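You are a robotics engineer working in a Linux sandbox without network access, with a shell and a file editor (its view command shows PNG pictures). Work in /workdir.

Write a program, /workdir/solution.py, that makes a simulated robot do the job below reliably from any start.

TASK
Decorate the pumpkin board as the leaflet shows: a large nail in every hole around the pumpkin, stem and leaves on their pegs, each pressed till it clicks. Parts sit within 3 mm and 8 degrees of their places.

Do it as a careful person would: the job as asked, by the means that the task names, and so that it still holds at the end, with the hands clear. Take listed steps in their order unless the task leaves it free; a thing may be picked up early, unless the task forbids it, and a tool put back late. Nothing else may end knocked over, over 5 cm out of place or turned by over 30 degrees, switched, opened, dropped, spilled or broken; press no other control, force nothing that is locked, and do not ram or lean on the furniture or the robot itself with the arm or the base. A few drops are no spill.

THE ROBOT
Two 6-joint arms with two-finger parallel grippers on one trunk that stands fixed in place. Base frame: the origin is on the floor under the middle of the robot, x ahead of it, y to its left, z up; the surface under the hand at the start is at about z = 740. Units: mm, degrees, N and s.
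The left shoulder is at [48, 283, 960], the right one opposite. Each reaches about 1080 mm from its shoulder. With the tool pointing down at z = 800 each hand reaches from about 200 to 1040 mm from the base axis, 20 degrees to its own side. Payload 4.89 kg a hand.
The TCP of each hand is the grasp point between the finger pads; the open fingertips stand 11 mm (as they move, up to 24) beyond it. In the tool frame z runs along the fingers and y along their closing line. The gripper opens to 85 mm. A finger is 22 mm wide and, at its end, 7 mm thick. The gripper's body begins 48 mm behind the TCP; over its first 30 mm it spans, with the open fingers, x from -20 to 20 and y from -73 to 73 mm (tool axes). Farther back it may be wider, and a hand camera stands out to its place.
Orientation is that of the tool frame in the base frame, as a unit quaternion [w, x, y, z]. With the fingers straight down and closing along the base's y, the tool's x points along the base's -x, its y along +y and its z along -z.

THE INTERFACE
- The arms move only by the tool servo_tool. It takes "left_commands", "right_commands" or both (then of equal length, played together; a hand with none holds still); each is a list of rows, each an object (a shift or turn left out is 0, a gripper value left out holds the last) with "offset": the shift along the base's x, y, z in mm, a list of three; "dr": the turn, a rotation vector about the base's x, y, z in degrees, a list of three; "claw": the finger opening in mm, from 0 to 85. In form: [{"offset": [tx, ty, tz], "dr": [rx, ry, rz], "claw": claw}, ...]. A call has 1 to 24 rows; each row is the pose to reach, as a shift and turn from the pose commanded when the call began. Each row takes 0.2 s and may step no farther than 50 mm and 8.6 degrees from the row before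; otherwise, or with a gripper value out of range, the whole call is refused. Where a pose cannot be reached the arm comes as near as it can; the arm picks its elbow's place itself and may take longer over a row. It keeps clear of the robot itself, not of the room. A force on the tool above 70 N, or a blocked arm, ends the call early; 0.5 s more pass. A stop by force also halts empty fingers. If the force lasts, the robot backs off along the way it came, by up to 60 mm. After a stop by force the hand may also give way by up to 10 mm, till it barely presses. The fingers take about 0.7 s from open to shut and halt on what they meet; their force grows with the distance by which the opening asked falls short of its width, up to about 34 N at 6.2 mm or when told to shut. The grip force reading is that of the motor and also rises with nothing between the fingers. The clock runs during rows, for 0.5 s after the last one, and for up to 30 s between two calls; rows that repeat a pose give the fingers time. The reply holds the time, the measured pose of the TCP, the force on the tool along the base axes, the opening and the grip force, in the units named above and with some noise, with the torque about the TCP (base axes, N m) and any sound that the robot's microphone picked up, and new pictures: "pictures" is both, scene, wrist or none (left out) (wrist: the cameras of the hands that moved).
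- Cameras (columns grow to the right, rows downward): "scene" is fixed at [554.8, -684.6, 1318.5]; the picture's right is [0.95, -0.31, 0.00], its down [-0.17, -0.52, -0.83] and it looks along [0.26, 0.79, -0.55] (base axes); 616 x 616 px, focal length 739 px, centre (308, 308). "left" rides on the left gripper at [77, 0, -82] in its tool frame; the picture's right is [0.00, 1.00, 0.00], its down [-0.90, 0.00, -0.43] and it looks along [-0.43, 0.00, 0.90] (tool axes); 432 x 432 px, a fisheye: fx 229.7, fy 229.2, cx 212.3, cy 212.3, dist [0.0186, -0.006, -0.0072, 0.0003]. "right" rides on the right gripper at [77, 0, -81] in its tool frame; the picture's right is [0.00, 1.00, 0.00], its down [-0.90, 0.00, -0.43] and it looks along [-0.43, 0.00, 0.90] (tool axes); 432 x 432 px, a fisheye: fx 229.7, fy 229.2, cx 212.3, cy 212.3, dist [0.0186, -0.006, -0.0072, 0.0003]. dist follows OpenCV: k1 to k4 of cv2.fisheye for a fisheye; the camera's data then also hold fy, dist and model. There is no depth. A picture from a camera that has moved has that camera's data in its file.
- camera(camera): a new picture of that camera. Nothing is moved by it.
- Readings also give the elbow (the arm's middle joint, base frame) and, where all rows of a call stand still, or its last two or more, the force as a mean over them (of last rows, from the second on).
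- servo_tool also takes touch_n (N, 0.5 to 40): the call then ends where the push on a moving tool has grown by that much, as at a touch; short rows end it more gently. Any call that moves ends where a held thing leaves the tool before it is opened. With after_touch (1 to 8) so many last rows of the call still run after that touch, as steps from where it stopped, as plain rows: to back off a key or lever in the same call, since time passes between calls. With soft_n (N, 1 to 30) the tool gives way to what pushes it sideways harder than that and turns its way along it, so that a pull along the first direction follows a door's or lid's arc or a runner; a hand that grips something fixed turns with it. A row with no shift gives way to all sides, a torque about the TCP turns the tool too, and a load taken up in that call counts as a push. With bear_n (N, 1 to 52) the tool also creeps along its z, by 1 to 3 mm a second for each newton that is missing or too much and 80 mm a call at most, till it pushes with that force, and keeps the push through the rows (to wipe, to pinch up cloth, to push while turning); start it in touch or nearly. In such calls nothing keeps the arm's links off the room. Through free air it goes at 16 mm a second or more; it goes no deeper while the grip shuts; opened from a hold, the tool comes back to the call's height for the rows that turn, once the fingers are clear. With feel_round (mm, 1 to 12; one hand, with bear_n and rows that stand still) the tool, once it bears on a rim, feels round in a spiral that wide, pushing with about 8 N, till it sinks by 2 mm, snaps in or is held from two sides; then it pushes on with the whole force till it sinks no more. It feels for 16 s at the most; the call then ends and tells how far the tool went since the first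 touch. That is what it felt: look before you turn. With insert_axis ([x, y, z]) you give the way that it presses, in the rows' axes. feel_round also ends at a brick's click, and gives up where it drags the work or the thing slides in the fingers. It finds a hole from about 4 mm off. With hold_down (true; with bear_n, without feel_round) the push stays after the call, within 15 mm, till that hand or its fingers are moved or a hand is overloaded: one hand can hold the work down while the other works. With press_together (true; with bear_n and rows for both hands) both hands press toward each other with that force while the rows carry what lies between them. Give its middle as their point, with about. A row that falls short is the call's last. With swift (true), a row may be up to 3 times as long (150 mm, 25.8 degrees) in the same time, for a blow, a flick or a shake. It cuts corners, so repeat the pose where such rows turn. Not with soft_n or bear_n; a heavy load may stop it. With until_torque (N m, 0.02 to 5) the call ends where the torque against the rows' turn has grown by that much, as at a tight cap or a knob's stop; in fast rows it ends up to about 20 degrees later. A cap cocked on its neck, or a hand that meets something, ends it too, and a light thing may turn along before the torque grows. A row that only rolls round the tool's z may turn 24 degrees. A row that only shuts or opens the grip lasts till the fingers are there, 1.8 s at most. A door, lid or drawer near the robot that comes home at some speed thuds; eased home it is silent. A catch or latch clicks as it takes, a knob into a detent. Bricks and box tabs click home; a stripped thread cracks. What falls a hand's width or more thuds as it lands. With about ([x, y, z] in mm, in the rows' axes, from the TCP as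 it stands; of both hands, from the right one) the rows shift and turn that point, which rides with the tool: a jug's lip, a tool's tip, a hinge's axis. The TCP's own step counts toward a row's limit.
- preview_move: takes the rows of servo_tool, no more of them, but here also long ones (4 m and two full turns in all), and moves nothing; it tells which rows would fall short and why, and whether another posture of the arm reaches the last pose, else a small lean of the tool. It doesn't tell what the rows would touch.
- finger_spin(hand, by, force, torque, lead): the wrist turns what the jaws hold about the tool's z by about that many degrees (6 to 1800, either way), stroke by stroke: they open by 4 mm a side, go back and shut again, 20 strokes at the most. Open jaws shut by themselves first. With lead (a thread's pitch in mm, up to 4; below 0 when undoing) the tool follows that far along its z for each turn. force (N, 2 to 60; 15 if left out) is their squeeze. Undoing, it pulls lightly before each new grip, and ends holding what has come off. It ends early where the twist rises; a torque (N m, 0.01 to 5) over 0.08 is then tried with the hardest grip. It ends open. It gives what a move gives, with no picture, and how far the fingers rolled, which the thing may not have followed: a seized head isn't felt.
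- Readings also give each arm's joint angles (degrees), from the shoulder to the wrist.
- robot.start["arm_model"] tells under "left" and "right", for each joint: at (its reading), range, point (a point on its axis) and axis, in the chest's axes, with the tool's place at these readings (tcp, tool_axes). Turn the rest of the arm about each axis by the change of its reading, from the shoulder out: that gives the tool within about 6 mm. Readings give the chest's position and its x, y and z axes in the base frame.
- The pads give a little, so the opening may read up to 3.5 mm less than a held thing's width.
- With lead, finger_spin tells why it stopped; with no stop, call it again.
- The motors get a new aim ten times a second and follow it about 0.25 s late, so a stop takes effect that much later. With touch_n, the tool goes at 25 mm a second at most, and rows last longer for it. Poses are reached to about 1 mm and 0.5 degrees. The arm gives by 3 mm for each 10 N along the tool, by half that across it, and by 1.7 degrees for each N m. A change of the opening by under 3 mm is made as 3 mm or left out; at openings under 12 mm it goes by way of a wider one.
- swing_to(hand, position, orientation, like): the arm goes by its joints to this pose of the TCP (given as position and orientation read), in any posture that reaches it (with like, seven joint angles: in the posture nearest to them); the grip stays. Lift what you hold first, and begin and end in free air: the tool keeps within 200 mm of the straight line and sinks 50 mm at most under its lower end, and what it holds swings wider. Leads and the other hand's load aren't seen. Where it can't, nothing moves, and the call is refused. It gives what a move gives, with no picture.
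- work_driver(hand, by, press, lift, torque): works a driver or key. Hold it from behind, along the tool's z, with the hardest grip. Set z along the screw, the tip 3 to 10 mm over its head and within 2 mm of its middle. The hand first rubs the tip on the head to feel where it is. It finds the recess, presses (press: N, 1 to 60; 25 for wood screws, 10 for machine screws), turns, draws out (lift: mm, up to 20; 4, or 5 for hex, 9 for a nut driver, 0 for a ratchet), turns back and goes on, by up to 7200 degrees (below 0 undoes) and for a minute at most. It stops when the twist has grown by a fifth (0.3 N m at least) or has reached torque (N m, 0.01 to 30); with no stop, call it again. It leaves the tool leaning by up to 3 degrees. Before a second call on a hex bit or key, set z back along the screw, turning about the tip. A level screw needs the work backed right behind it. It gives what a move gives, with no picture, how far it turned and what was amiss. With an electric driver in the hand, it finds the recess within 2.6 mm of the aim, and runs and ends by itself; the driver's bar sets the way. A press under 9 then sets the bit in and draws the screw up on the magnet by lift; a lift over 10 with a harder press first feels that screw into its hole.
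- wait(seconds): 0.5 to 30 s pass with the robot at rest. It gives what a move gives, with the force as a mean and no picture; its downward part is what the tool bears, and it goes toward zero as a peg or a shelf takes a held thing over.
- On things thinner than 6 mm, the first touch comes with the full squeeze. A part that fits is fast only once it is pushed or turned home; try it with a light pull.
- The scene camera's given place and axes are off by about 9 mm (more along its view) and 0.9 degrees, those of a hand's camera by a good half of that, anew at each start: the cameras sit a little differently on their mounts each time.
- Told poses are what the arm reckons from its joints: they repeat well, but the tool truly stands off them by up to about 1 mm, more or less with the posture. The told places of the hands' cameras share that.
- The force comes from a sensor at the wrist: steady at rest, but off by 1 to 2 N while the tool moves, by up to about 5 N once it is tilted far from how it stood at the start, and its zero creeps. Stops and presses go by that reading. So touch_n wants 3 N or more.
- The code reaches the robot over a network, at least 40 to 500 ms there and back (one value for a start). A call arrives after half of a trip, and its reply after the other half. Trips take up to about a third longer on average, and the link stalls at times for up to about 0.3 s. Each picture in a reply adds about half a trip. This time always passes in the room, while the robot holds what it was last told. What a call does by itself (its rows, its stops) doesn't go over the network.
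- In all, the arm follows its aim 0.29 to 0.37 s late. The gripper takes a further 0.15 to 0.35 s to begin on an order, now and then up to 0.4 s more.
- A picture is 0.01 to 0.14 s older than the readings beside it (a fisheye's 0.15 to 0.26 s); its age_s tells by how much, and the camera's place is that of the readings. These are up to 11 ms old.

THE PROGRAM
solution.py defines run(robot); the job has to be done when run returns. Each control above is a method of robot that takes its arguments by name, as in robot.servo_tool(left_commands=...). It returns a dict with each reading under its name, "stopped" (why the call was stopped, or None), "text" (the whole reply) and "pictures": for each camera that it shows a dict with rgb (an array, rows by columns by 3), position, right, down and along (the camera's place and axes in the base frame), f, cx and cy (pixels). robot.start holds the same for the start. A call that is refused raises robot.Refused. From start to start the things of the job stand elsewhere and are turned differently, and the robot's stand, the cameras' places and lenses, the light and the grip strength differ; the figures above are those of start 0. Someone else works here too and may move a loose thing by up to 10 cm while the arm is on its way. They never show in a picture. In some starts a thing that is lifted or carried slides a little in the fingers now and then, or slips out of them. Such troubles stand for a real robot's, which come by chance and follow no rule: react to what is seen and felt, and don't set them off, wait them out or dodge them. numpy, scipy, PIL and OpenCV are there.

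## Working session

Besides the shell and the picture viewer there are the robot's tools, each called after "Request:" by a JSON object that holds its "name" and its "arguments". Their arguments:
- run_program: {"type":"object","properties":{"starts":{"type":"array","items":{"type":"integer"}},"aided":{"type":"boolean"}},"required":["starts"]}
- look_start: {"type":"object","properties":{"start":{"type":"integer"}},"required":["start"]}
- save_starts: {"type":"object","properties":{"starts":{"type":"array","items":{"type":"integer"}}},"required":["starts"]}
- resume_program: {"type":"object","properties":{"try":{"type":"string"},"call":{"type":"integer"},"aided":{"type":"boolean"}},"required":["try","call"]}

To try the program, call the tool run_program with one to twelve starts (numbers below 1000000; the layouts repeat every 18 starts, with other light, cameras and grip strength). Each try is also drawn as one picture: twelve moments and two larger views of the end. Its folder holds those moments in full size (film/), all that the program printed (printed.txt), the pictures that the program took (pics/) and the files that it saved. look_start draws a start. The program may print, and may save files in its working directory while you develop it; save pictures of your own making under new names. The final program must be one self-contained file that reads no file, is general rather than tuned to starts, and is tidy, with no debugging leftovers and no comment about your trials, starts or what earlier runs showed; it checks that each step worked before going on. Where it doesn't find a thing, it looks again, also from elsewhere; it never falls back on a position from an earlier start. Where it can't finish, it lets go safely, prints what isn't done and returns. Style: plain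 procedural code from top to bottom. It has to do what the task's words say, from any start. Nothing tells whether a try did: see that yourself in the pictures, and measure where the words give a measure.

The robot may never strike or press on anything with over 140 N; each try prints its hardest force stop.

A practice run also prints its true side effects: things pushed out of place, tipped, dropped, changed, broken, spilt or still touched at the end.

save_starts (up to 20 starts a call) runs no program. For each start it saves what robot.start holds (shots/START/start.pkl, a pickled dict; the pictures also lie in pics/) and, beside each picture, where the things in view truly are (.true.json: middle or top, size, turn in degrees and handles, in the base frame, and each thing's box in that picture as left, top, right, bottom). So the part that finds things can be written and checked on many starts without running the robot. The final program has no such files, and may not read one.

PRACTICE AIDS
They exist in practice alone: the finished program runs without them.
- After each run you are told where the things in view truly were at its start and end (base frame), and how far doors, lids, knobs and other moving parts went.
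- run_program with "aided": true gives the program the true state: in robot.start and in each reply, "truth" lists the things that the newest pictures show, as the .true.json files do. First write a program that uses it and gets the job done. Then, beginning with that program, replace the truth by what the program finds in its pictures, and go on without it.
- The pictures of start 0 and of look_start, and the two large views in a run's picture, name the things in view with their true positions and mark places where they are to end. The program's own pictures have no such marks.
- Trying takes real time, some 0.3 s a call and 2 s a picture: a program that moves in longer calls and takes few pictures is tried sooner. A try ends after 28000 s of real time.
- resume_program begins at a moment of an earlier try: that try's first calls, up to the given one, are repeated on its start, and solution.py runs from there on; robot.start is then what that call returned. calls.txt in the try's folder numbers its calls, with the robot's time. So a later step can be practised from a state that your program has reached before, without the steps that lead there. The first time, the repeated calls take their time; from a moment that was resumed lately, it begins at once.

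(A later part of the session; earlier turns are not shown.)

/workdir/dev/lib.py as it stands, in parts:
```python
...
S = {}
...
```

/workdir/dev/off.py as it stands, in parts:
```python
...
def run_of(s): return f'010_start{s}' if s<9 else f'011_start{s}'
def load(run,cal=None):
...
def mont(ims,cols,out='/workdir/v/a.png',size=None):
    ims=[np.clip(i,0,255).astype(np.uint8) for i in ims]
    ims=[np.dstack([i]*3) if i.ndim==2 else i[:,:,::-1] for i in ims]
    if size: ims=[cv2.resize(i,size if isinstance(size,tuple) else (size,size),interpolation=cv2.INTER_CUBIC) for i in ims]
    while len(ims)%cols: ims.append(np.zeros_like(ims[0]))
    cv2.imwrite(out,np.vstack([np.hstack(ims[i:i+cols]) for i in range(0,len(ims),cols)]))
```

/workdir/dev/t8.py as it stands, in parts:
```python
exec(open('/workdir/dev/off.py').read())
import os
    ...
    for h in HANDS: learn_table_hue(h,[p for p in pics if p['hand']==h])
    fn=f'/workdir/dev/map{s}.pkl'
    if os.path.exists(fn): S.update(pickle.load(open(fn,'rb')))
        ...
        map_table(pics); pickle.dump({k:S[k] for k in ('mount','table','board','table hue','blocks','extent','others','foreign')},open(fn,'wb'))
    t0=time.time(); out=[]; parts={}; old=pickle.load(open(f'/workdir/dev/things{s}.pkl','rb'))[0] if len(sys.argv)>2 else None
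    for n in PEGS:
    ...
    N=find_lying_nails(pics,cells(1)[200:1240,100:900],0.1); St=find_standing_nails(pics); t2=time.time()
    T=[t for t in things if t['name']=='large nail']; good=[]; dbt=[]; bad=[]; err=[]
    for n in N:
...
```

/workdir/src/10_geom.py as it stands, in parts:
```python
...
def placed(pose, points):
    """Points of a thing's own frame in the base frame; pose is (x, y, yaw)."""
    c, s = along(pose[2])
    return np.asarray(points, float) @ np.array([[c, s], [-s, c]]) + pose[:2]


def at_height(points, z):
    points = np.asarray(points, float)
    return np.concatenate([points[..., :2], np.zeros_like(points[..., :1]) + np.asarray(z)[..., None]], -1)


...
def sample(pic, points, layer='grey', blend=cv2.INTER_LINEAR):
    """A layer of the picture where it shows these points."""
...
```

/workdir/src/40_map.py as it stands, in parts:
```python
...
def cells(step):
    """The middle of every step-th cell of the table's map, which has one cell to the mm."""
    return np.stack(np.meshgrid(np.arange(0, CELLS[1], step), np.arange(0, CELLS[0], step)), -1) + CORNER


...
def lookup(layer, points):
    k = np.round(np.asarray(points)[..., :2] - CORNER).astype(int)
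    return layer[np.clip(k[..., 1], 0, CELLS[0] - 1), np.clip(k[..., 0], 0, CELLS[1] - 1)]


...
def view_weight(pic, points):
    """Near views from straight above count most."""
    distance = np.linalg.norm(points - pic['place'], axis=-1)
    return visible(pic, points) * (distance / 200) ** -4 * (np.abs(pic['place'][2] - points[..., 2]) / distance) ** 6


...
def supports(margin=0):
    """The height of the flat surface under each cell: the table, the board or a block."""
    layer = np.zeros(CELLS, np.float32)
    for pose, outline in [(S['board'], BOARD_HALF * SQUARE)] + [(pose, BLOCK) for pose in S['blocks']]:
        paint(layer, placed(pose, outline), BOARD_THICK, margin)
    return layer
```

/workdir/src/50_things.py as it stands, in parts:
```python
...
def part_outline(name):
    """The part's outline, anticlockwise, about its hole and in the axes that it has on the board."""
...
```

```bash
cd /workdir; cat > dev/t14.py <<'EOF'
exec(open('/workdir/dev/off.py').read())
ims=[]
for s in range(18):
    S.update(pickle.load(open(f'/workdir/dev/map{s}.pkl','rb')))
    parts,N,St=pickle.load(open(f'/workdir/dev/things{s}.pkl','rb'))
    L=pickle.load(open(f'/workdir/runs/{run_of(s)}/log.pkl','rb')); things=[]
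    for p in L:
        for t in p.get('truth') or []:
            if not any(u['name']==t['name'] and np.linalg.norm(np.subtract(u['centre'],t['centre']))<2 for u in things): things.append(t)
    T=[t for t in things if t['name']=='large nail']
    print(s,len(T),len([n for n in N if n['score']>0.5]),len(St),S['board'],sorted(set(t['name'] for t in things)) if s==0 else '')
    im=np.dstack([np.clip(255-S['others']*0.8,60,255)]*3).astype(np.uint8)
    def P(p): return np.round(np.asarray(p)-CORNER).astype(np.int32)
    cv2.polylines(im,[P(placed(S['board'],BOARD_HALF*SQUARE))],True,(0,0,0),3)
    cv2.polylines(im,[P(placed(S['board'],PUMPKIN))],True,(0,0,0),3)
    for b in S['blocks']: cv2.polylines(im,[P(placed(b,BLOCK))],True,(200,120,0),3)
    for n,p in parts.items(): cv2.fillPoly(im,[P(placed(p['pose'],part_outline(n)))],(0,160,0))
    for n in N:
        if min(np.linalg.norm(n['pose'][:2]-t['centre'][:2]) for t in T)>7: continue
        a,b=P(placed(n['pose'],[[-19,0],[20,0]])); cv2.line(im,tuple(a),tuple(b),(255,0,0),3); cv2.circle(im,tuple(a),7,(0,0,255),-1)
    for n in St: cv2.circle(im,tuple(P(n['pose'][:2])),9,(255,0,255),-1)
    im=np.ascontiguousarray(np.rot90(im[130:1330,100:900][::-1],1))
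    cv2.putText(im,str(s),(20,780),0,2,(0,0,0),4)
    ims.append(im)
mont(ims[:9],3,size=(600,400)); mont(ims[9:],3,'/workdir/v/b.png',size=(600,400))
EOF
python3 dev/t14.py
```

```text
0 16 12 0 [806.27  20.94 269.41] ['drilled pumpkin board', 'large nail']
1 16 16 0 [632.89  16.24 174.07] 
2 16 15 0 [831.43  18.7    7.23] 
3 16 15 0 [684.57  28.86 181.29] 
4 16 16 0 [827.09  14.71 267.35] 
5 16 15 0 [772.33   2.43  89.06] 
6 16 15 0 [809.84  74.43 270.19] 
7 15 14 0 [810.4   24.83 270.39] 
8 16 15 0 [809.89  25.35 270.71] 
9 15 14 0 [809.34  23.3  270.02] 
10 16 16 0 [809.    24.11 270.08] 
11 16 12 0 [809.37  24.43 270.2 ] 
12 15 13 1 [810.14  24.25 270.21] 
13 16 11 0 [809.66  24.81 270.18] 
14 16 14 0 [810.68  24.64 270.01] 
15 16 12 1 [796.08  12.07 271.44] 
16 16 14 0 [809.71 123.91 270.22] 
17 15 15 0 [810.11  24.4  270.32] 
```

View /workdir/v/a.png

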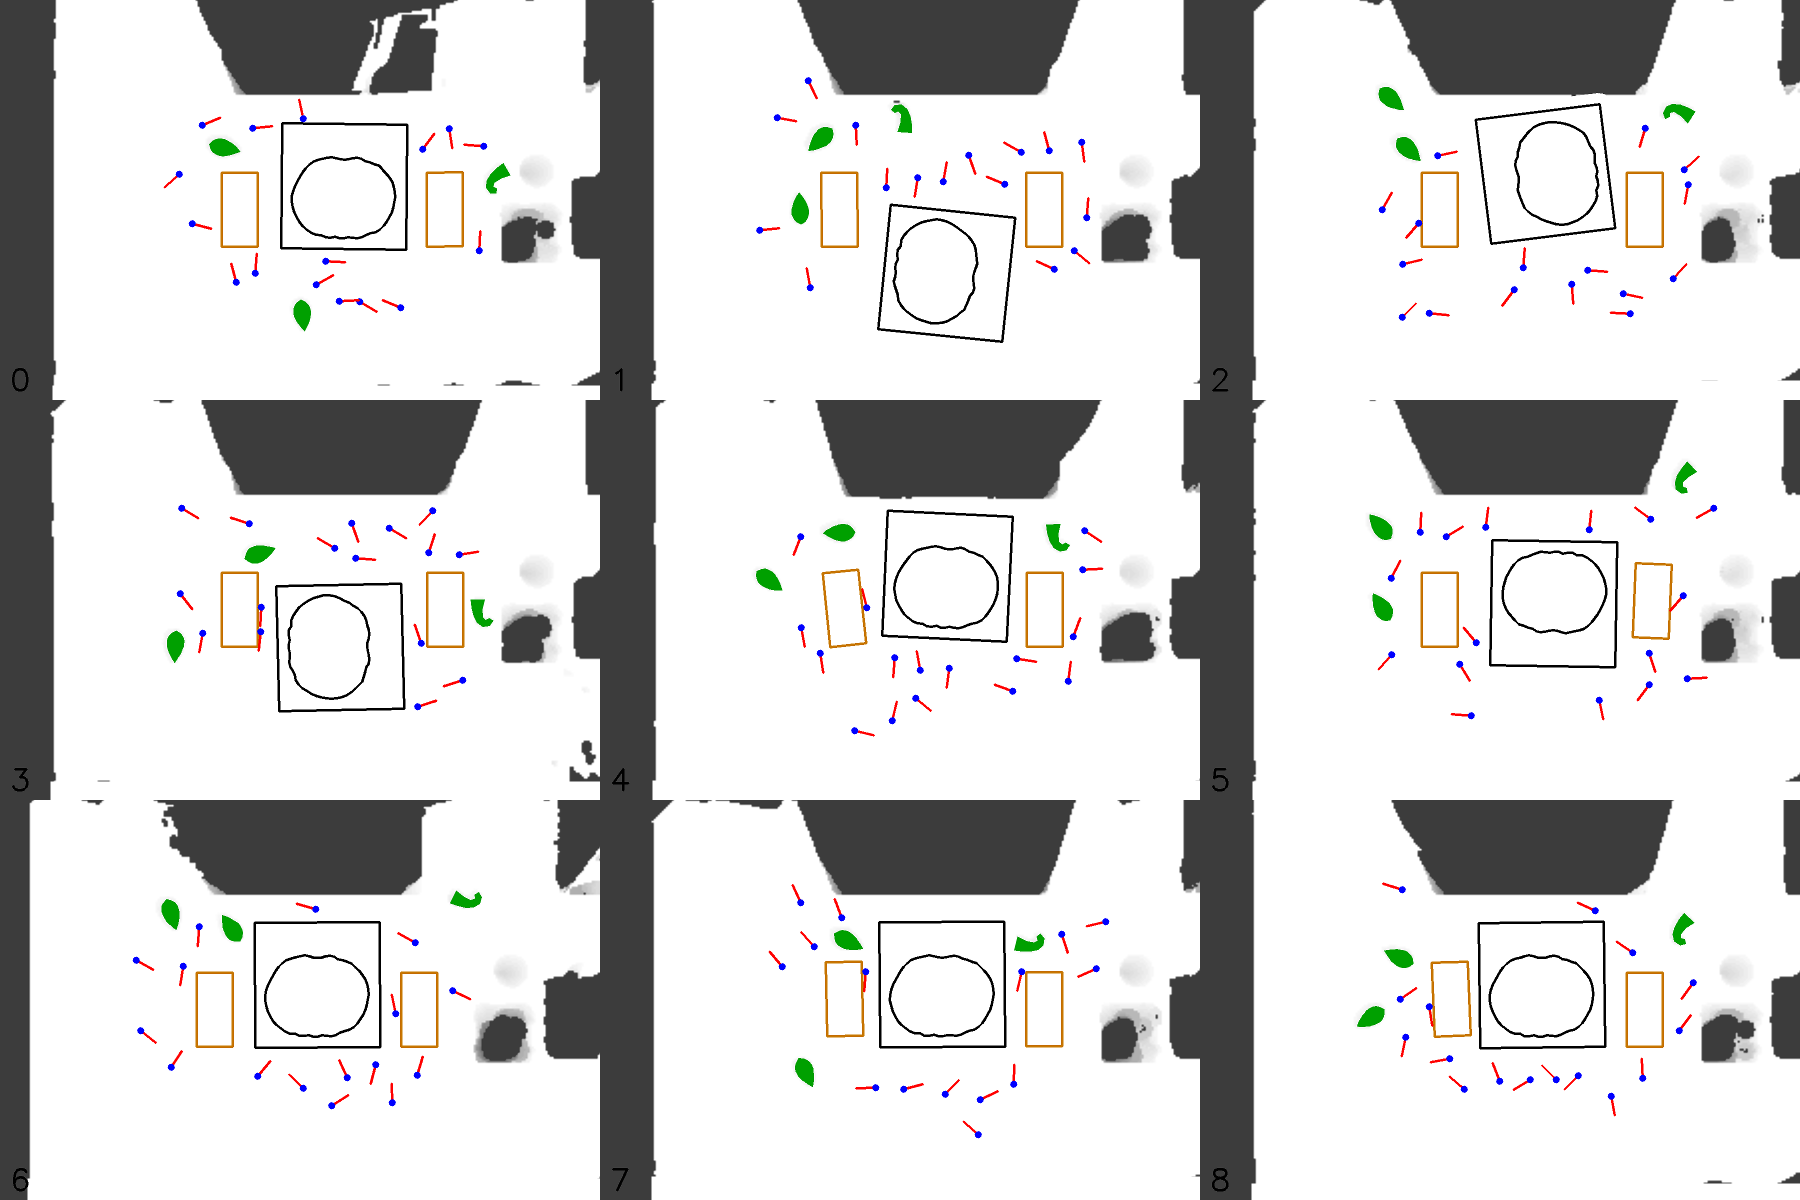

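View /workdir/v/b.png

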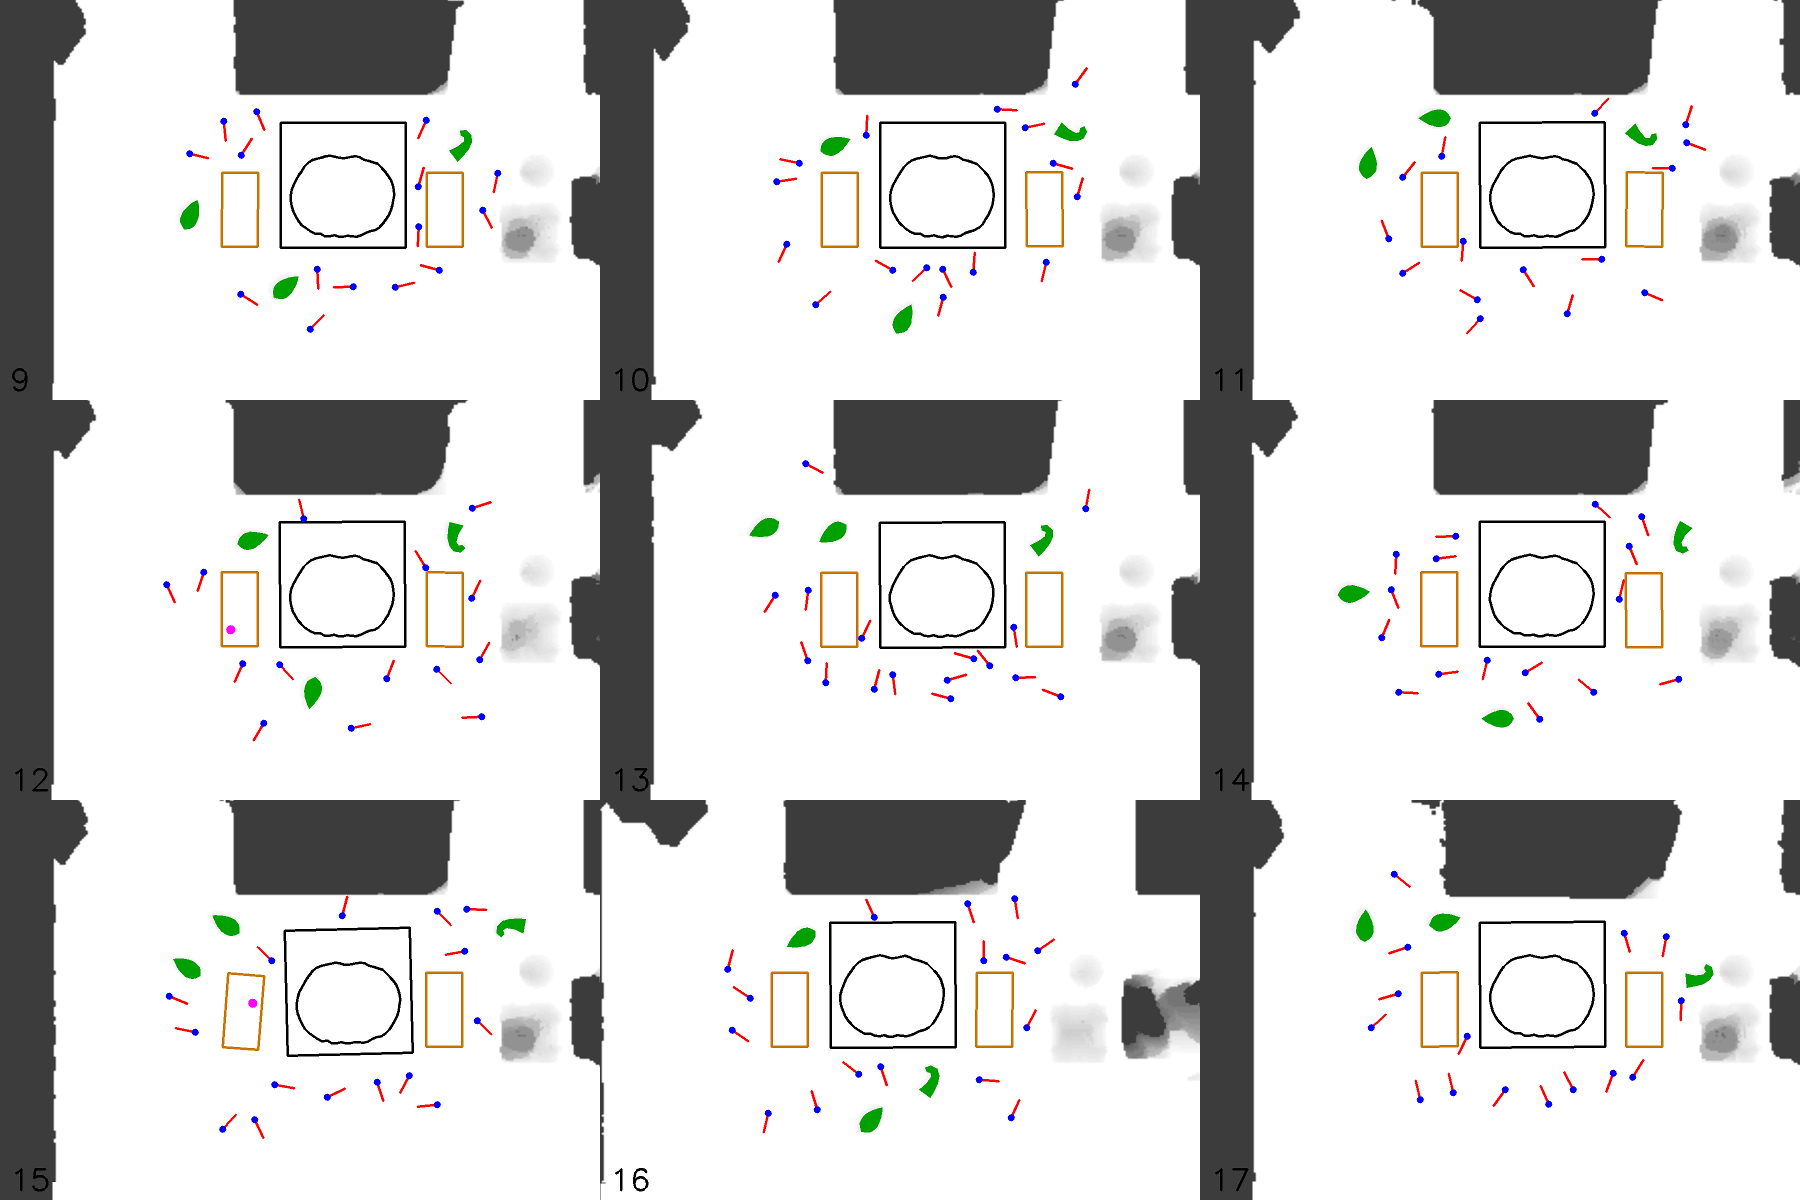

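```bash
cd /workdir; cat > dev/t15.py <<'EOF'
exec(open('/workdir/dev/off.py').read())
import json
for s in (7,9,12,17,15,11,16):
    L=pickle.load(open(f'/workdir/runs/{run_of(s)}/log.pkl','rb')); things=[]
    TT=[t for p in L for t in p.get('truth') or []]
    print(s,'pics with truth',sum(1 for p in L if p.get('truth')),len(L))
    for t in TT:
        if not any(u['name']==t['name'] and np.linalg.norm(np.subtract(u['centre'],t['centre']))<2 for u in things): things.append(t)
    print(sorted([tuple(int(round(v)) for v in t['centre']) for t in things if t['name']=='large nail']), [t['name'] for t in things if t['name']!='large nail'])
    parts,N,St=pickle.load(open(f'/workdir/dev/things{s}.pkl','rb'))
    T=[t for t in things if t['name']=='large nail']
    print('   unmatched',[(n['pose'].round().tolist(),round(float(n['score']),2)) for n in N if min(np.linalg.norm(n['pose'][:2]-t['centre'][:2]) for t in T)>7][:5])
EOF
python3 dev/t15.py; ls runs/011_start9 runs/011_start9/* | head -40; cat runs/011_start9/*.txt | head -30
```

```text
7 pics with truth 38 38
[(523, -33, 743), (589, -69, 743), (603, 177, 743), (604, 6, 743), (605, 84, 743), (630, -118, 743), (817, -131, 743), (817, 180, 743), (834, -265, 743), (860, 356, 743), (893, -220, 743), (899, 293, 743), (931, -283, 743), (961, 232, 743), (990, 315, 743)] ['drilled pumpkin board']
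   unmatched [([815.0, -161.0, 274.0], 0.33), ([682.0, -129.0, 192.0], 0.31), ([835.0, 205.0, 180.0], 0.29), ([895.0, -143.0, 76.0], 0.29), ([835.0, 133.0, 268.0], 0.28)]
9 pics with truth 48 48
[(535, 77, 743), (581, 213, 743), (605, 23, 743), (610, -99, 743), (622, 75, 743), (643, -150, 743), (707, -126, 743), (741, -265, 743), (814, -282, 743), (824, -132, 743), (867, 314, 743), (885, 218, 743), (918, 261, 743), (921, -135, 743), (938, 190, 743)] ['drilled pumpkin board']
   unmatched [([561.0, 28.0, 133.0], 0.58), ([733.0, 132.0, 270.0], 0.48), ([881.0, 135.0, 271.0], 0.45), ([916.0, 151.0, 181.0], 0.43), ([820.0, -161.0, 205.0], 0.39)]
12 pics with truth 48 48
[(516, 193, 743), (526, -12, 743), (545, -235, 743), (627, -178, 743), (635, 138, 743), (635, 232, 743), (639, -70, 743), (676, -259, 743), (720, 248, 767), (792, 368, 743), (800, -242, 743), (817, 308, 743), (860, -132, 743), (958, 106, 743), (969, -252, 743)] ['drilled pumpkin board']
   unmatched [([612.0, 19.0, 205.0], 0.72), ([917.0, 153.0, 180.0], 0.46), ([733.0, 135.0, 271.0], 0.45), ([1007.0, -184.0, 178.0], 0.38), ([813.0, -157.0, 286.0], 0.37)]
17 pics with truth 48 48
[(584, 110, 743), (588, 20, 743), (598, 274, 743), (612, 207, 743), (616, -110, 743), (617, -28, 743), (642, -166, 743), (691, 184, 743), (736, 353, 743), (760, -252, 743), (786, 330, 743), (878, 312, 743), (887, -220, 743), (894, -144, 743), (1018, 305, 743)] ['drilled pumpkin board']
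   unmatched [([882.0, 130.0, 271.0], 0.45), ([733.0, 136.0, 269.0], 0.45), ([821.0, -287.0, 262.0], 0.44), ([564.0, -207.0, 108.0], 0.37), ([835.0, 137.0, 269.0], 0.35)]
15 pics with truth 48 48
[(521, 193, 743), (534, 252, 743), (569, -146, 743), (593, 38, 743), (596, -51, 743), (606, 142, 743), (612, -100, 743), (718, 338, 743), (724, -259, 743), (772, 205, 766), (779, 354, 743), (869, 178, 743), (874, -201, 743), (943, -179, 743), (961, -243, 743), (967, 20, 743)] ['drilled pumpkin board']
   unmatched [([717.0, 119.0, 270.0], 0.42), ([703.0, 242.0, 272.0], 0.39), ([866.0, 127.0, 270.0], 0.39), ([812.0, 237.0, 255.0], 0.36), ([819.0, 126.0, 270.0], 0.32)]
11 pics with truth 48 48
[(529, 162, 743), (570, -30, 743), (586, -198, 743), (589, 171, 743), (625, 53, 743), (644, 288, 743), (662, -75, 743), (678, 185, 743), (719, 339, 743), (824, -236, 743), (840, 292, 743), (842, -215, 743), (885, 223, 743), (888, -282, 743), (949, -268, 743), (967, -92, 743)] ['drilled pumpkin board']
   unmatched [([733.0, 133.0, 268.0], 0.46), ([834.0, 138.0, 270.0], 0.45), ([881.0, 130.0, 271.0], 0.44), ([706.0, 245.0, 284.0], 0.4), ([732.0, -86.0, 89.0], 0.37)]
16 pics with truth 48 48
[(534, 378, 743), (561, -121, 743), (577, 281, 743), (618, -68, 743), (629, 143, 743), (643, 208, 743), (708, 429, 743), (741, -152, 743), (793, 425, 743), (859, -121, 743), (859, 450, 743), (877, -57, 743), (889, -181, 743), (953, -31, 743), (963, -123, 743), (968, 172, 743)] ['drilled pumpkin board', 'curly stem']
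   unmatched [([881.0, 228.0, 273.0], 0.39), ([834.0, 233.0, 270.0], 0.37), ([732.0, 233.0, 271.0], 0.35), ([814.0, 351.0, 273.0], 0.25), ([818.0, 362.0, 181.0], 0.25)]
runs/011_start9/calls.txt
runs/011_start9/film.png
runs/011_start9/log.pkl
runs/011_start9/printed.txt
runs/011_start9/solution.py

runs/011_start9:
calls.txt
film
film.png
log.pkl
pics
printed.txt
solution.py

runs/011_start9/film:
00_0s.png
01_15s.png
02_28s.png
03_45s.png
04_61s.png
05_71s.png
06_79s.png
07_93s.png
08_106s.png
09_121s.png
10_136s.png
11_143s.png

runs/011_start9/pics:
000_left.json
000_left.png
000_right.json
000_right.png
000_scene.json
000_scene.png
003_right.json
003_right.png
006_right.json
006_right.png
1 2.1 s servo_tool
2 3.8 s servo_tool
3 3.9 s camera
4 5.9 s servo_tool
5 6.0 s camera
6 7.8 s servo_tool
7 8.0 s camera
8 9.9 s servo_tool
9 10.1 s camera
10 14.7 s servo_tool
11 14.8 s camera
12 19.2 s servo_tool
13 21.2 s servo_tool
14 21.4 s camera
15 23.5 s servo_tool
16 23.6 s camera
17 25.6 s servo_tool
18 25.7 s camera
19 27.7 s servo_tool
20 27.8 s camera
21 32.4 s servo_tool
22 32.5 s camera
23 36.9 s servo_tool
24 40.2 s servo_tool
25 40.3 s camera
26 41.7 s servo_tool
27 41.8 s camera
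28 44.8 s servo_tool
29 44.9 s camera
30 47.4 s servo_tool
```

```bash
cd /workdir; cat > dev/t16.py <<'EOF'
exec(open('/workdir/dev/off.py').read())
cal=pickle.load(open('/workdir/dev/cal.pkl','rb'))
s=int(sys.argv[1])
pics,things=load(run_of(s),cal[s]); S.update(pickle.load(open(f'/workdir/dev/map{s}.pkl','rb')))
pts=cells(1)[200:1150,150:850]
tot=np.zeros(pts.shape[:2]+(3,));W=np.zeros(pts.shape[:2])
for p in pics:
    q=at_height(pts,743.+lookup(supports(),pts)); w=view_weight(p,q)**3; tot+=w[...,None]*sample(p,q,'rgb'); W+=w
im=np.clip(tot/(W[...,None]+1e-30),0,255).astype(np.uint8).copy()
for t in things:
    if t['name']=='large nail': cv2.circle(im,tuple(np.round(np.array(t['centre'][:2])-pts[0,0]).astype(int)),26,(255,0,255),1)
im=np.ascontiguousarray(np.rot90(im[::-1],1))
mont([im],1,size=(im.shape[1]*3//2,im.shape[0]*3//2))
EOF
python3 dev/t16.py 7
```

```text
(no output)
```

View /workdir/v/a.png

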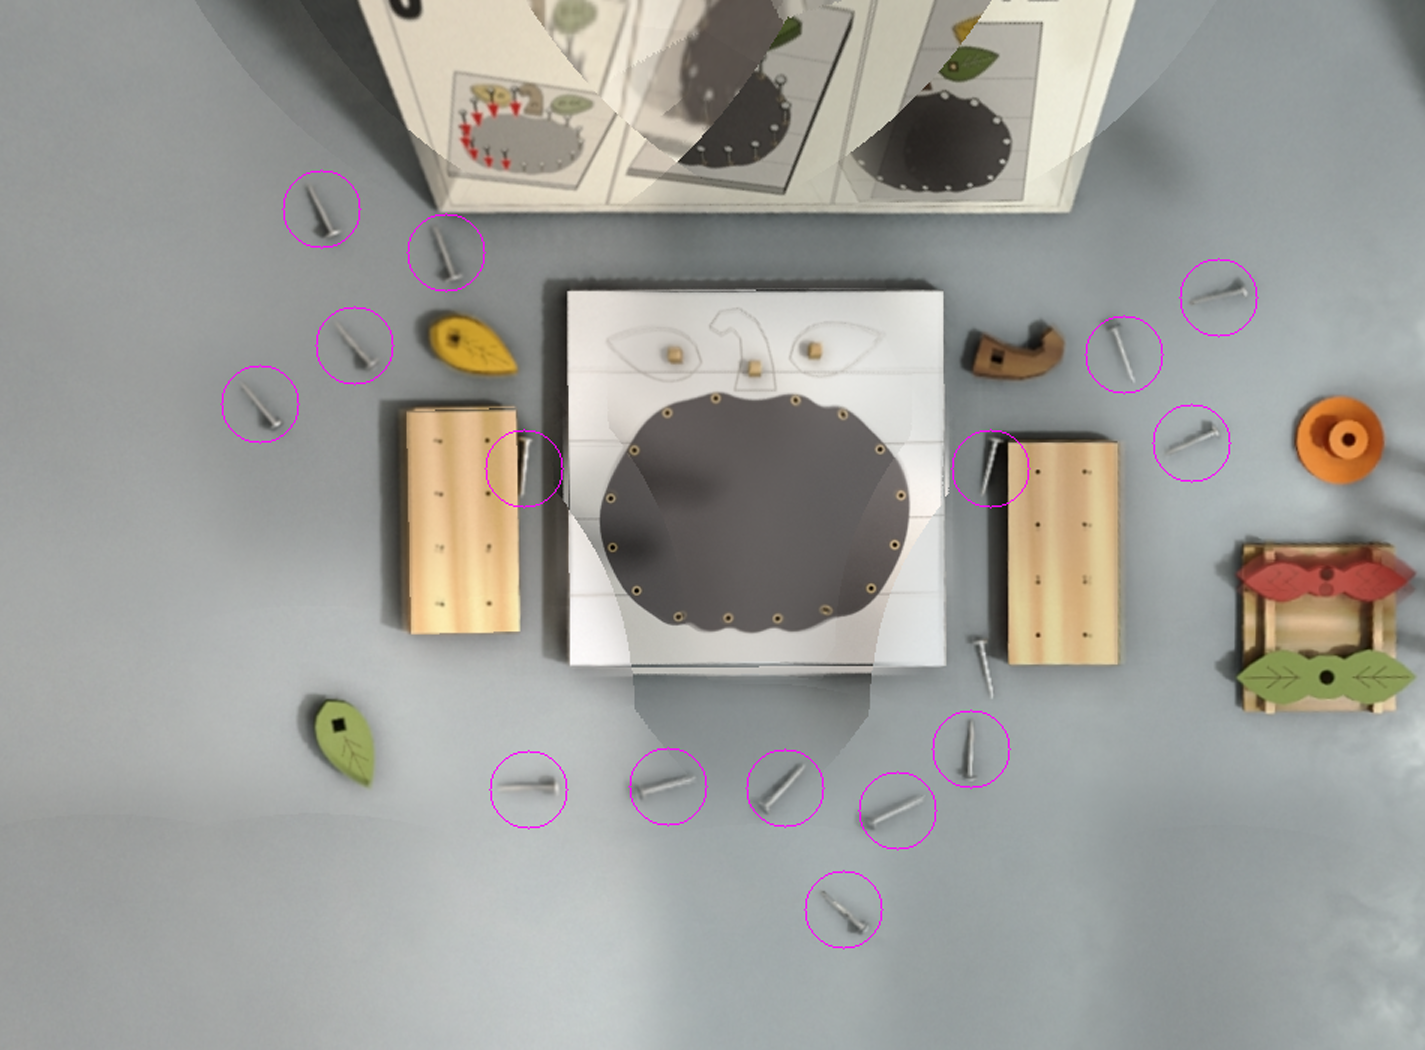

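```bash
cd /workdir/runs; for r in 006 007 008 009; do echo == $r; cut -c1-330 ${r}_start7/printed.txt | head -48; done
```

```text
== 006
arrive 2.8 [559.6 -59.7 800. ] e [-0.4  0.3  0. ] [0.   0.   0.11] F [-0.1, 0.6, 0.3] o 20.0 0.1
wait 4.3 [559.7 -59.8 800.2] e [-0.3  0.2  0.2] [0.23 0.   0.11] F [0.1, 0.2, 0.5] o 20.0 0.1
wait 5.8 [559.7 -59.8 800.1] e [-0.3  0.2  0.1] [0.23 0.   0.11] F [0.2, 0.3, 0.3] o 20.0 0.1
wait 7.2 [559.7 -59.8 800.1] e [-0.3  0.2  0.1] [0.23 0.   0.11] F [0.1, 0.5, 0.5] o 20.0 0.0
dx0.2 8.8 [559.7 -59.8 800.1] e [-0.5  0.2  0.1] [0.23 0.   0.11] F [0.1, 0.3, 0.4] o 20.0 0.1
dx0.2 10.3 [559.7 -59.8 800.1] e [-0.7  0.2  0.1] [0.23 0.   0.11] F [0.0, 0.4, 0.2] o 20.0 0.0
dx0.2 11.9 [560.6 -60.2 799.9] e [-0.  -0.2 -0.1] [0.23 0.   0.11] F [0.3, 0.7, 0.5] o 20.0 0.1
dx0.2 13.5 [560.5 -60.  800. ] e [-0.3  0.   0. ] [0.23 0.   0.11] F [0.2, 0.5, 0.2] o 20.0 0.1
dx-0.2 15.0 [560.5 -60.  800. ] e [-0.1  0.   0. ] [0.23 0.   0.11] F [0.3, 0.3, 0.3] o 20.0 0.1
dx-0.2 16.6 [560.5 -60.  800. ] e [0.1 0.  0. ] [0.23 0.   0.11] F [0.2, 0.1, 0.4] o 20.0 0.1
dx-0.2 18.1 [560.5 -60.  800. ] e [0.3 0.  0. ] [0.23 0.   0.11] F [0.3, 0.5, 0.2] o 20.0 0.0
dx-0.2 19.8 [559.8 -60.5 800. ] e [-0.2 -0.5  0. ] [0.23 0.   0.11] F [0.6, 0.6, 0.5] o 20.0 0.1
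dx1.0 21.3 [560.6 -60.  800. ] e [-0.4  0.   0. ] [0.23 0.   0.11] F [0.1, 0.4, 0.1] o 20.0 0.1
dx-1.0 22.8 [559.7 -60.6 799.9] e [-0.3 -0.6 -0.1] [0.23 0.   0.11] F [0.0, 0.0, 0.0] o 20.0 0.0
above 27.8 [581.6  25.8 813.3] e [ 0.08 -0.16 -0.04] [ 0.26 -0.04 -0.16] F [-2.5, -0.6, -2.0] o 20.0 0.1
at 30.1 [581.9  25.9 764.3] e [ 0.38 -0.06 -0.04] [ 0.2  -0.19 -0.18] F [-1.8, -0.8, -0.5] o 20.0 0.1
grip 32.4 [581.8  25.9 764.4] e [ 0.28 -0.06  0.06] [ 0.2  -0.19 -0.18] F [-2.4, -0.9, -1.1] o 10.4 39.0
lifted 34.9 [581.8  25.8 833.3] e [ 0.28 -0.16 -0.04] [ 0.26 -0.04 -0.16] F [-2.2, -1.1, -2.1] o 10.4 39.0
over 40.8 [700.5   3.8 813.9] e [-0.28 -0.2  -0.05] [ 0.21  0.22 -0.15] F [-0.2, -2.0, 0.6] o 10.4 38.6
== 007
(0, 0) from [-0.27 -0.08  3.92] to [-0.53  0.33 -7.6 ] [-0.7, -1.8, 0.5] []
(0, 1) from [-0.26  1.32  3.84] to [ 0.18  1.03 -3.78] [0.5, -2.0, 0.1] ['stopped in row 13 (right hand): the force on the tool change']
(0, -1) from [ 0.18 -0.84  4.22] to [ 0.4  -0.13 -1.27] [0.3, 0.0, 0.3] ['stopped in row 11 (right hand): the force on the tool change']
(1, 0) from [ 0.53 -0.34  4.32] to [ 0.53 -0.09 -1.38] [0.6, -0.6, 0.4] ['stopped in row 11 (right hand): the force on the tool change']
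(-1, 0) from [-0.77 -0.29  4.52] to [-0.25  0.61 -2.68] [0.4, -0.3, -0.9] ['stopped in row 12 (right hand): the force on the tool change']
(0, 2) from [0.12 1.39 5.22] to [-0.13  0.85 -5.68] [-0.5, -1.5, 0.7] []
(0, -2) from [-0.26 -2.74  5.32] to [-0.36 -2.79  1.56] [0.4, -1.6, 0.7] ['stopped in row 10 (right hand): the force on the tool change']
(2, 0) from [1.9  0.23 3.22] to [1.93 0.23 1.36] [0.1, -2.2, 0.8] ['stopped in row 8 (right hand): the force on the tool changed']
(-2, 0) from [-1.82  0.31  4.02] to [-1.64 -0.09  1.36] [0.7, -1.8, 0.7] ['stopped in row 8 (right hand): the force on the tool changed']
(0, 3) from [-0.86  3.06  4.02] to [0.11 2.95 1.46] [0.9, -1.5, 1.7] ['stopped in row 8 (right hand): the force on the tool changed']
(3, 0) from [2.79 0.26 3.52] to [2.59 0.47 1.36] [0.3, -1.5, 1.3] ['stopped in row 8 (right hand): the force on the tool changed']
== 008
pre 48.8 [ 3.05 -0.17  2.93] [0.0, -2.1, 0.7] 10.4 []
feel 66.7 [ 3.57  0.28 -2.11] [-0.5, 0.2, 3.1] 10.4 ['the right tool went since the first touch: [0.3, 0.6, -3.6]']
up 70.0 [ 3.19 -1.02 10.26] [0.4, -1.3, -0.4] 10.4 []
pre 71.7 [-0.45 -3.62  1.86] [0.1, -0.8, 0.2] 10.4 []
feel 85.2 [  0.75   0.71 -14.21] [0.1, -1.6, 2.0] 10.4 ['the right tool went since the first touch: [-0.6, 4.1, -12.3]', 'stopped in row 2 (right hand): it sank and bears again, or is held from two sides; the commanded pose is now the measured one']
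up 88.6 [ 0.84  0.54 -0.69] [0.0, -1.8, -0.5] 10.4 []
-2 92.1 [ 0.54  0.12 -2.37] [-0.3, -1.7, 0.1] 10.4 []
-4 93.8 [ 0.62  0.3  -4.37] [-0.1, -1.9, 0.1] 10.4 []
-6 95.5 [ 0.79  0.35 -5.73] [0.4, -1.0, 1.3] 10.4 []
-8 97.2 [ 1.23  0.59 -7.73] [1.0, -0.5, 1.1] 10.4 []
-10 99.0 [  0.79   0.35 -10.23] [1.0, -1.6, 0.7] 10.4 []
-12 100.8 [  0.66   0.39 -12.17] [0.5, -1.7, 0.9] 10.4 []
-14 102.5 [  0.59   0.22 -13.66] [1.0, -1.6, 2.0] 10.4 []
-16 104.3 [  0.68   0.55 -14.19] [0.7, -1.7, 4.6] 10.4 []
-18 106.0 [  0.56   0.46 -14.47] [0.0, -2.0, 8.5] 10.4 []
-20 107.8 [  0.39   0.45 -14.7 ] [-0.4, -2.2, 12.1] 10.4 []
-22 109.5 [  0.15   0.6  -15.76] [-2.4, -2.7, 12.3] 10.4 ['heard: snap']
-24 111.3 [  0.19   0.69 -15.86] [-4.5, -4.1, 16.0] 10.4 []
-26 113.0 [  0.17   0.63 -16.01] [-2.3, -3.3, 19.3] 10.4 []
-28 114.8 [  0.68   0.57 -17.85] [-3.4, -4.0, 20.5] 10.4 []
dict_keys(['stopped', 'text', 'time', 'left_position', 'left_orientation', 'left_wrist_force', 'left_mean force', 'left_moment', 'left_opening', 'left_gripper_force', 'left_joint angles', 'left_elbow', 'right_position', 'right_orientation', 'right_wrist_force', 'right_mean force', 'right_moment', 'right_opening', 'right_gripper_
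== 009
stem [805.75 -13.08 119.89  13.63]
grip 8.5 [0.09 0.13 0.19] [-1.0, 0.9, 0.1] 24.8 []
over 16.7 [-0.02 -0.25 12.99] [-0.6, -1.0, 0.2] 24.8 []
touch 22.5 [ 0.08 -0.35  1.49] [0.0, -0.4, 1.4] 24.8 ["stopped in row 19 (right hand): the force on the tool changed by as much as was asked; the commanded pose now lies on the row's line, as far along as the tool got"]
feel 36.9 [-2.25 -8.26 -0.92] [3.7, -5.8, 9.0] 23.7 ['the right tool went since the first touch: [-2.5, -8.1, -2.1]']
yellow [741.09  14.24 -71.28  -8.88]
grip 54.8 [-0.06 -0.35 -0.25] [-0.3, -0.8, 1.2] 34.0 []
over 64.3 [-0.28  0.27 13.19] [0.2, 0.9, 0.5] 34.0 []
touch 67.9 [-0.48  0.27  9.29] [0.9, 1.0, 1.5] 34.0 ["stopped in row 10 (left hand): the force on the tool changed by as much as was asked; the commanded pose now lies on the row's line, as far along as the tool got"]
feel 84.4 [-3.86 -2.99 -1.15] [0.4, -0.2, 2.2] 34.0 ['the left tool went since the first touch: [-2.7, -3.1, -10.2]', 'heard: snap', 'stopped in row 2 (left hand): it sank and bears again, or is held from two sides; the commanded pose is now the measured one']
green [585.51  -8.25 161.87   5.34]
grip 104.7 [-0.16 -0.02 -0.56] [-0.4, 1.4, 1.0] 34.0 []
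over 112.3 [ 0.03  0.   12.73] [1.2, 0.1, 0.7] 34.0 []
touch 116.2 [-0.1   0.37  8.54] [1.3, 0.3, 1.0] 34.0 ["stopped in row 11 (left hand): the force on the tool changed by as much as was asked; the commanded pose now lies on the row's line, as far along as the tool got"]
feel 134.6 [2.73 2.7  8.15] [-4.6, 1.3, 8.7] 34.0 ['the left tool went since the first touch: [2.9, 2.6, -0.4]']
```

```bash
cd /workdir; cat runs/005_start7/printed.txt | cut -c1-200 | sed -n 10,30p; cat > dev/t17.py <<'EOF'
exec(open('/workdir/dev/off.py').read())
ims=[]
for r in ('006_start7','008_start7','009_start7'):
    L=pickle.load(open(f'/workdir/runs/{r}/log.pkl','rb'))
    print([(p['cam'],p['tag']) for p in L])
    for p in L:
        if p['cam']=='right' and r!='009_start7' or p['tag']=='over': ims.append(p['rgb'][90:330,92:332])
mont(ims[:10],5,size=380)
EOF
python3 dev/t17.py
```

```text
corner z [ 540.15 -129.7   740.2 ]
tilt50 t 61.7 [ 551.8 -130.2  764.2] F [-0.2, 0.9, 3.3] M [-0.01, -0.27, 0.08] open 0.0 29.9 ["right joints allow a turn about the tool's z of: [160.0, -180.0]", "stopped in row 9 (right hand): the fo
corner z [ 540.42 -130.2   740.38]
head grip t 74.7 [580.5 -50.7 764.9] F [0.4, -0.3, 0.5] M [0.04, 0.05, 0.01] open 10.4 38.3 ["right joints allow a turn about the tool's z of: [80.0, -260.0]"]
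lifted t 77.2 [581.1 -50.5 806. ] F [-0.1, -0.2, -0.4] M [0.04, -0.01, 0.0] open 10.4 38.8 ["right joints allow a turn about the tool's z of: [80.0, -260.0]"]
down t 79.6 [579.9 -49.7 764.9] F [-0.4, 0.0, 0.8] M [-0.01, -0.05, 0.02] open 10.4 38.7 ["right joints allow a turn about the tool's z of: [80.0, -260.0]"]
at t 90.2 [590.5 -16.5 818.4] F [-0.7, -0.8, -1.2] M [0.03, -0.22, 0.09] open 14.4 0.0 ['right hand out of reach, approached as far as the arm can: row 1 (row 1: joint 6 at its end (1 is at the should
shank grip t 91.9 [590.4 -16.6 818.3] F [-0.9, -1.5, -1.0] M [0.12, -0.23, 0.15] open 0.0 28.9 ["right joints allow a turn about the tool's z of: [0.0, -350.0]"]
lifted t 93.9 [590.6 -17.7 818.4] F [-1.0, -1.2, -0.7] M [0.1, -0.23, 0.12] open 0.0 28.6 ['right hand out of reach, approached as far as the arm can: row 1 (row 1: joint 6 at its end (1 is at the sho
turned t 101.3 [597.4 -24.4 818.6] F [-1.3, -0.7, -0.6] M [0.02, -0.24, 0.09] open 0.0 28.9 ['right hand out of reach, approached as far as the arm can: row 1 (row 1: joint 6 at its end (1 is at the s
[('right', 'at'), ('right', 'grip'), ('right', 'lifted'), ('right', 'over'), ('left', 'side'), ('scene', '')]
[('right', '(2.5, 0)'), ('left', 'side'), ('right', '(0, -2.5)'), ('left', 'side'), ('right', 'deep'), ('left', 'side')]
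[('right', 'at'), ('right', 'grip'), ('right', 'over'), ('right', 'touch'), ('right', 'feel'), ('right', 'after'), ('left', 'at'), ('left', 'grip'), ('left', 'over'), ('left', 'touch'), ('left', 'feel'), ('left', 'after'), ('left', 'at'), ('left', 'grip'), ('left', 'over'), ('left', 'touch'), ('left', 'feel'), ('left', 'after')]
```

View /workdir/v/a.png

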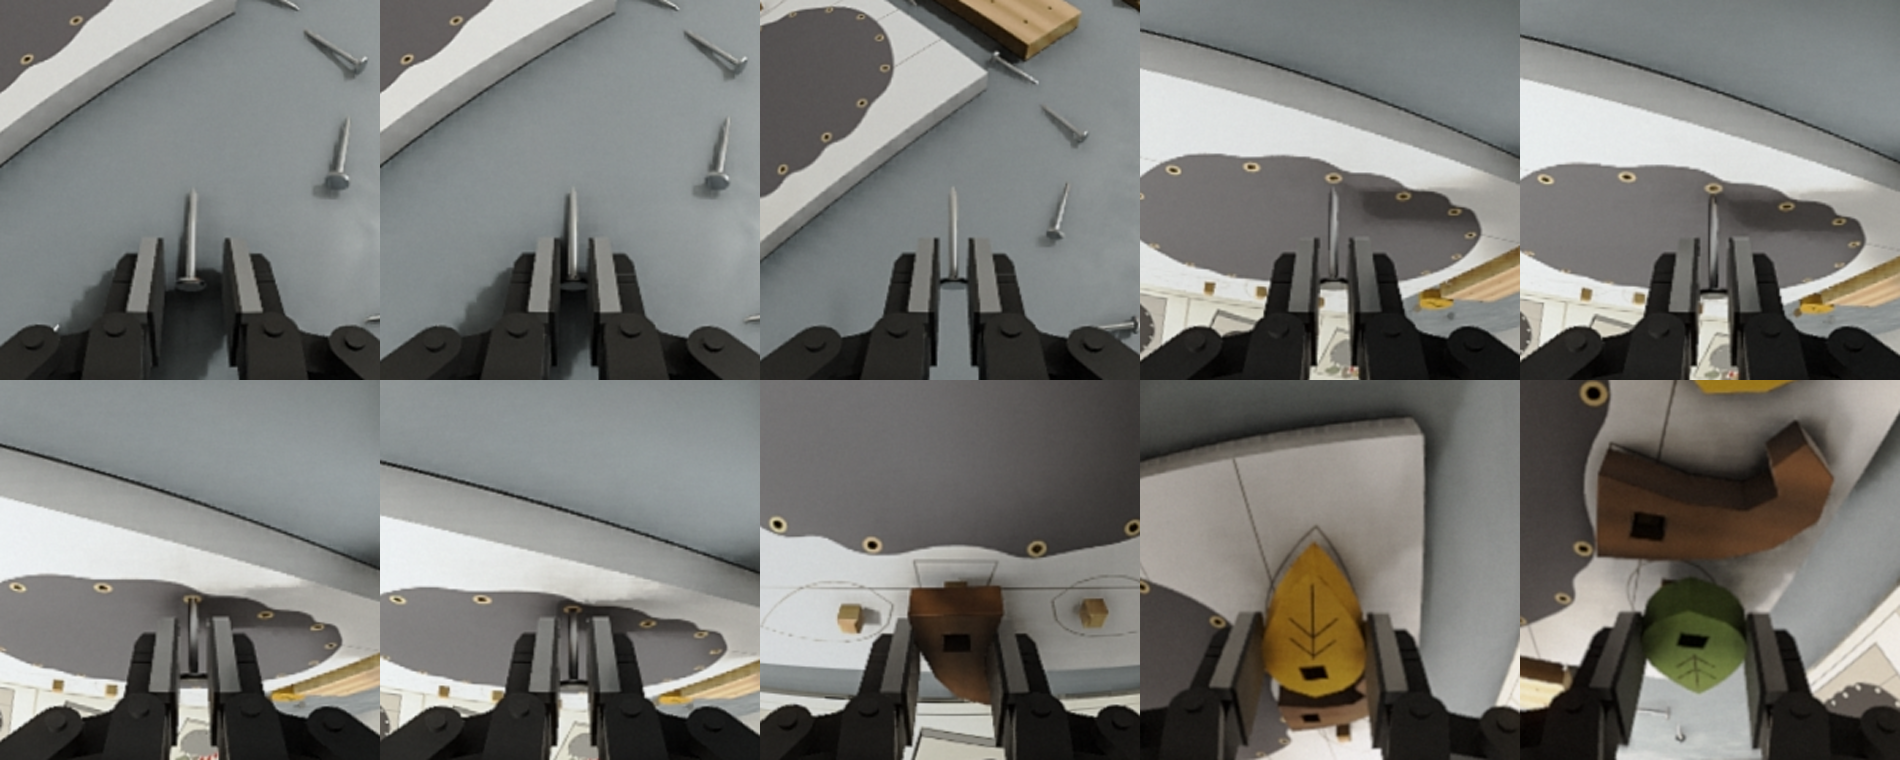

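```bash
cd /workdir; python3 - <<'EOF'
import pickle,numpy as np
for s in (0,6,16,3):
    st=pickle.load(open(f'shots/{s}/start.pkl','rb'))
    print(s,st['chest position'],st['left_position'],st['right_position'],st['left_orientation'],st['right_orientation'],st['left_opening'])
print(st.keys())
for j in st['arm_model']['left']['joints'] if 'joints' in st['arm_model']['left'] else st['arm_model']['left'].items(): print(j)
P=np.array([[*pickle.load(open(f'shots/{s}/start.pkl','rb'))['left_position'],*pickle.load(open(f'shots/{s}/start.pkl','rb'))['right_position']] for s in range(18)]); print(P.min(0),P.max(0))
EOF
grep -h "joints allow" runs/00[5-9]*/printed.txt | head -3 | cut -c1-300
```

```text
0 [0.2, -0.1, 959.8] [575.3, 240.0, 1013.6] [681.4, -205.8, 979.8] [0.0, 0.0, 1.0, 0.0] [0.0, 0.0, 1.0, 0.0] 85.1
6 [0.0, 0.0, 960.0] [572.7, 292.9, 1059.0] [530.5, -181.2, 990.5] [0.0, 0.0, 1.0, 0.0] [0.0, 0.0, 1.0, 0.001] 85.1
16 [-0.2, 0.2, 960.0] [646.3, 405.6, 1063.7] [516.3, -218.9, 1005.8] [0.0, 0.0, 1.0, 0.0] [0.0, 0.0, 1.0, 0.0] 85.2
3 [0.1, -0.2, 959.9] [666.6, 395.3, 1058.1] [542.1, -142.9, 1019.0] [0.0, -0.001, 1.0, 0.0] [0.0, 0.0, 1.0, 0.0] 85.1
dict_keys(['stopped', 'text', 'time', 'left_position', 'left_orientation', 'left_wrist_force', 'left_moment', 'left_opening', 'left_gripper_force', 'left_joint angles', 'left_elbow', 'right_position', 'right_orientation', 'right_wrist_force', 'right_moment', 'right_opening', 'right_gripper_force', 'right_joint angles', 'right_elbow', 'chest position', 'chest axes', 'pictures', 'arm_model'])
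('at', [-10.41, 14.57, 0.0, 85.91, 100.5, 90.0, -10.35])
('range', [[-170.0, 170.0], [-95.0, 112.0], [0.0, 0.0], [2.0, 164.0], [-66.0, 273.0], [-170.0, 170.0], [-175.0, 175.0]])
('point', [[60.0, 420.0, 0.0], [84.9, 284.3, 0.0], [84.9, 284.3, 0.0], [166.5, 432.4, 411.3], [545.6, 502.1, 340.0], [568.5, 377.2, 340.0], [666.9, 395.3, 240.0]])
('axis', [[0.0, 0.0, -1.0], [-0.1807, 0.9835, 0.0], [0.0, 0.0, 0.0], [-0.1807, 0.9835, 0.0], [0.1807, -0.9835, 0.0], [0.9835, 0.1807, 0.0002], [-0.0002, -0.0001, 1.0]])
('slides', [False, False, False, False, False, False, False])
('tcp', [666.9, 395.3, 98.0])
('tool_axes', [[-1.0, -0.0011, -0.0002], [-0.0011, 1.0, 0.0001], [0.0002, 0.0001, -1.0]])
[ 512.9  180.1  987.6  507.8 -289.1  979.8] [ 692.9  415.2 1088.5  716.5 -130.7 1083.9]
touch0 t 8.3 [ 540.2 -129.5  764.3] F [0.4, 0.2, 0.7] M [-0.03, 0.05, 0.0] open 0.0 30.4 ["right joints allow a turn about the tool's z of: [150.0, -190.0]", "stopped in row 10 (right hand): the force on the tool changed by as much as was asked; the commanded pose now lies on the row's line, as far 
touch8 t 13.1 [ 539.8 -130.6  764.7] F [-0.2, -0.5, 0.0] M [0.07, -0.03, 0.0] open 8.0 0.0 ["right joints allow a turn about the tool's z of: [150.0, -190.0]", "stopped in row 9 (right hand): the force on the tool changed by as much as was asked; the commanded pose now lies on the row's line, as far
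touch14 t 18.2 [ 539.7 -129.9  764.7] F [0.1, -0.5, 0.9] M [0.08, 0.0, -0.01] open 14.0 0.0 ["right joints allow a turn about the tool's z of: [150.0, -190.0]", "stopped in row 10 (right hand): the force on the tool changed by as much as was asked; the commanded pose now lies on the row's line, as f
```

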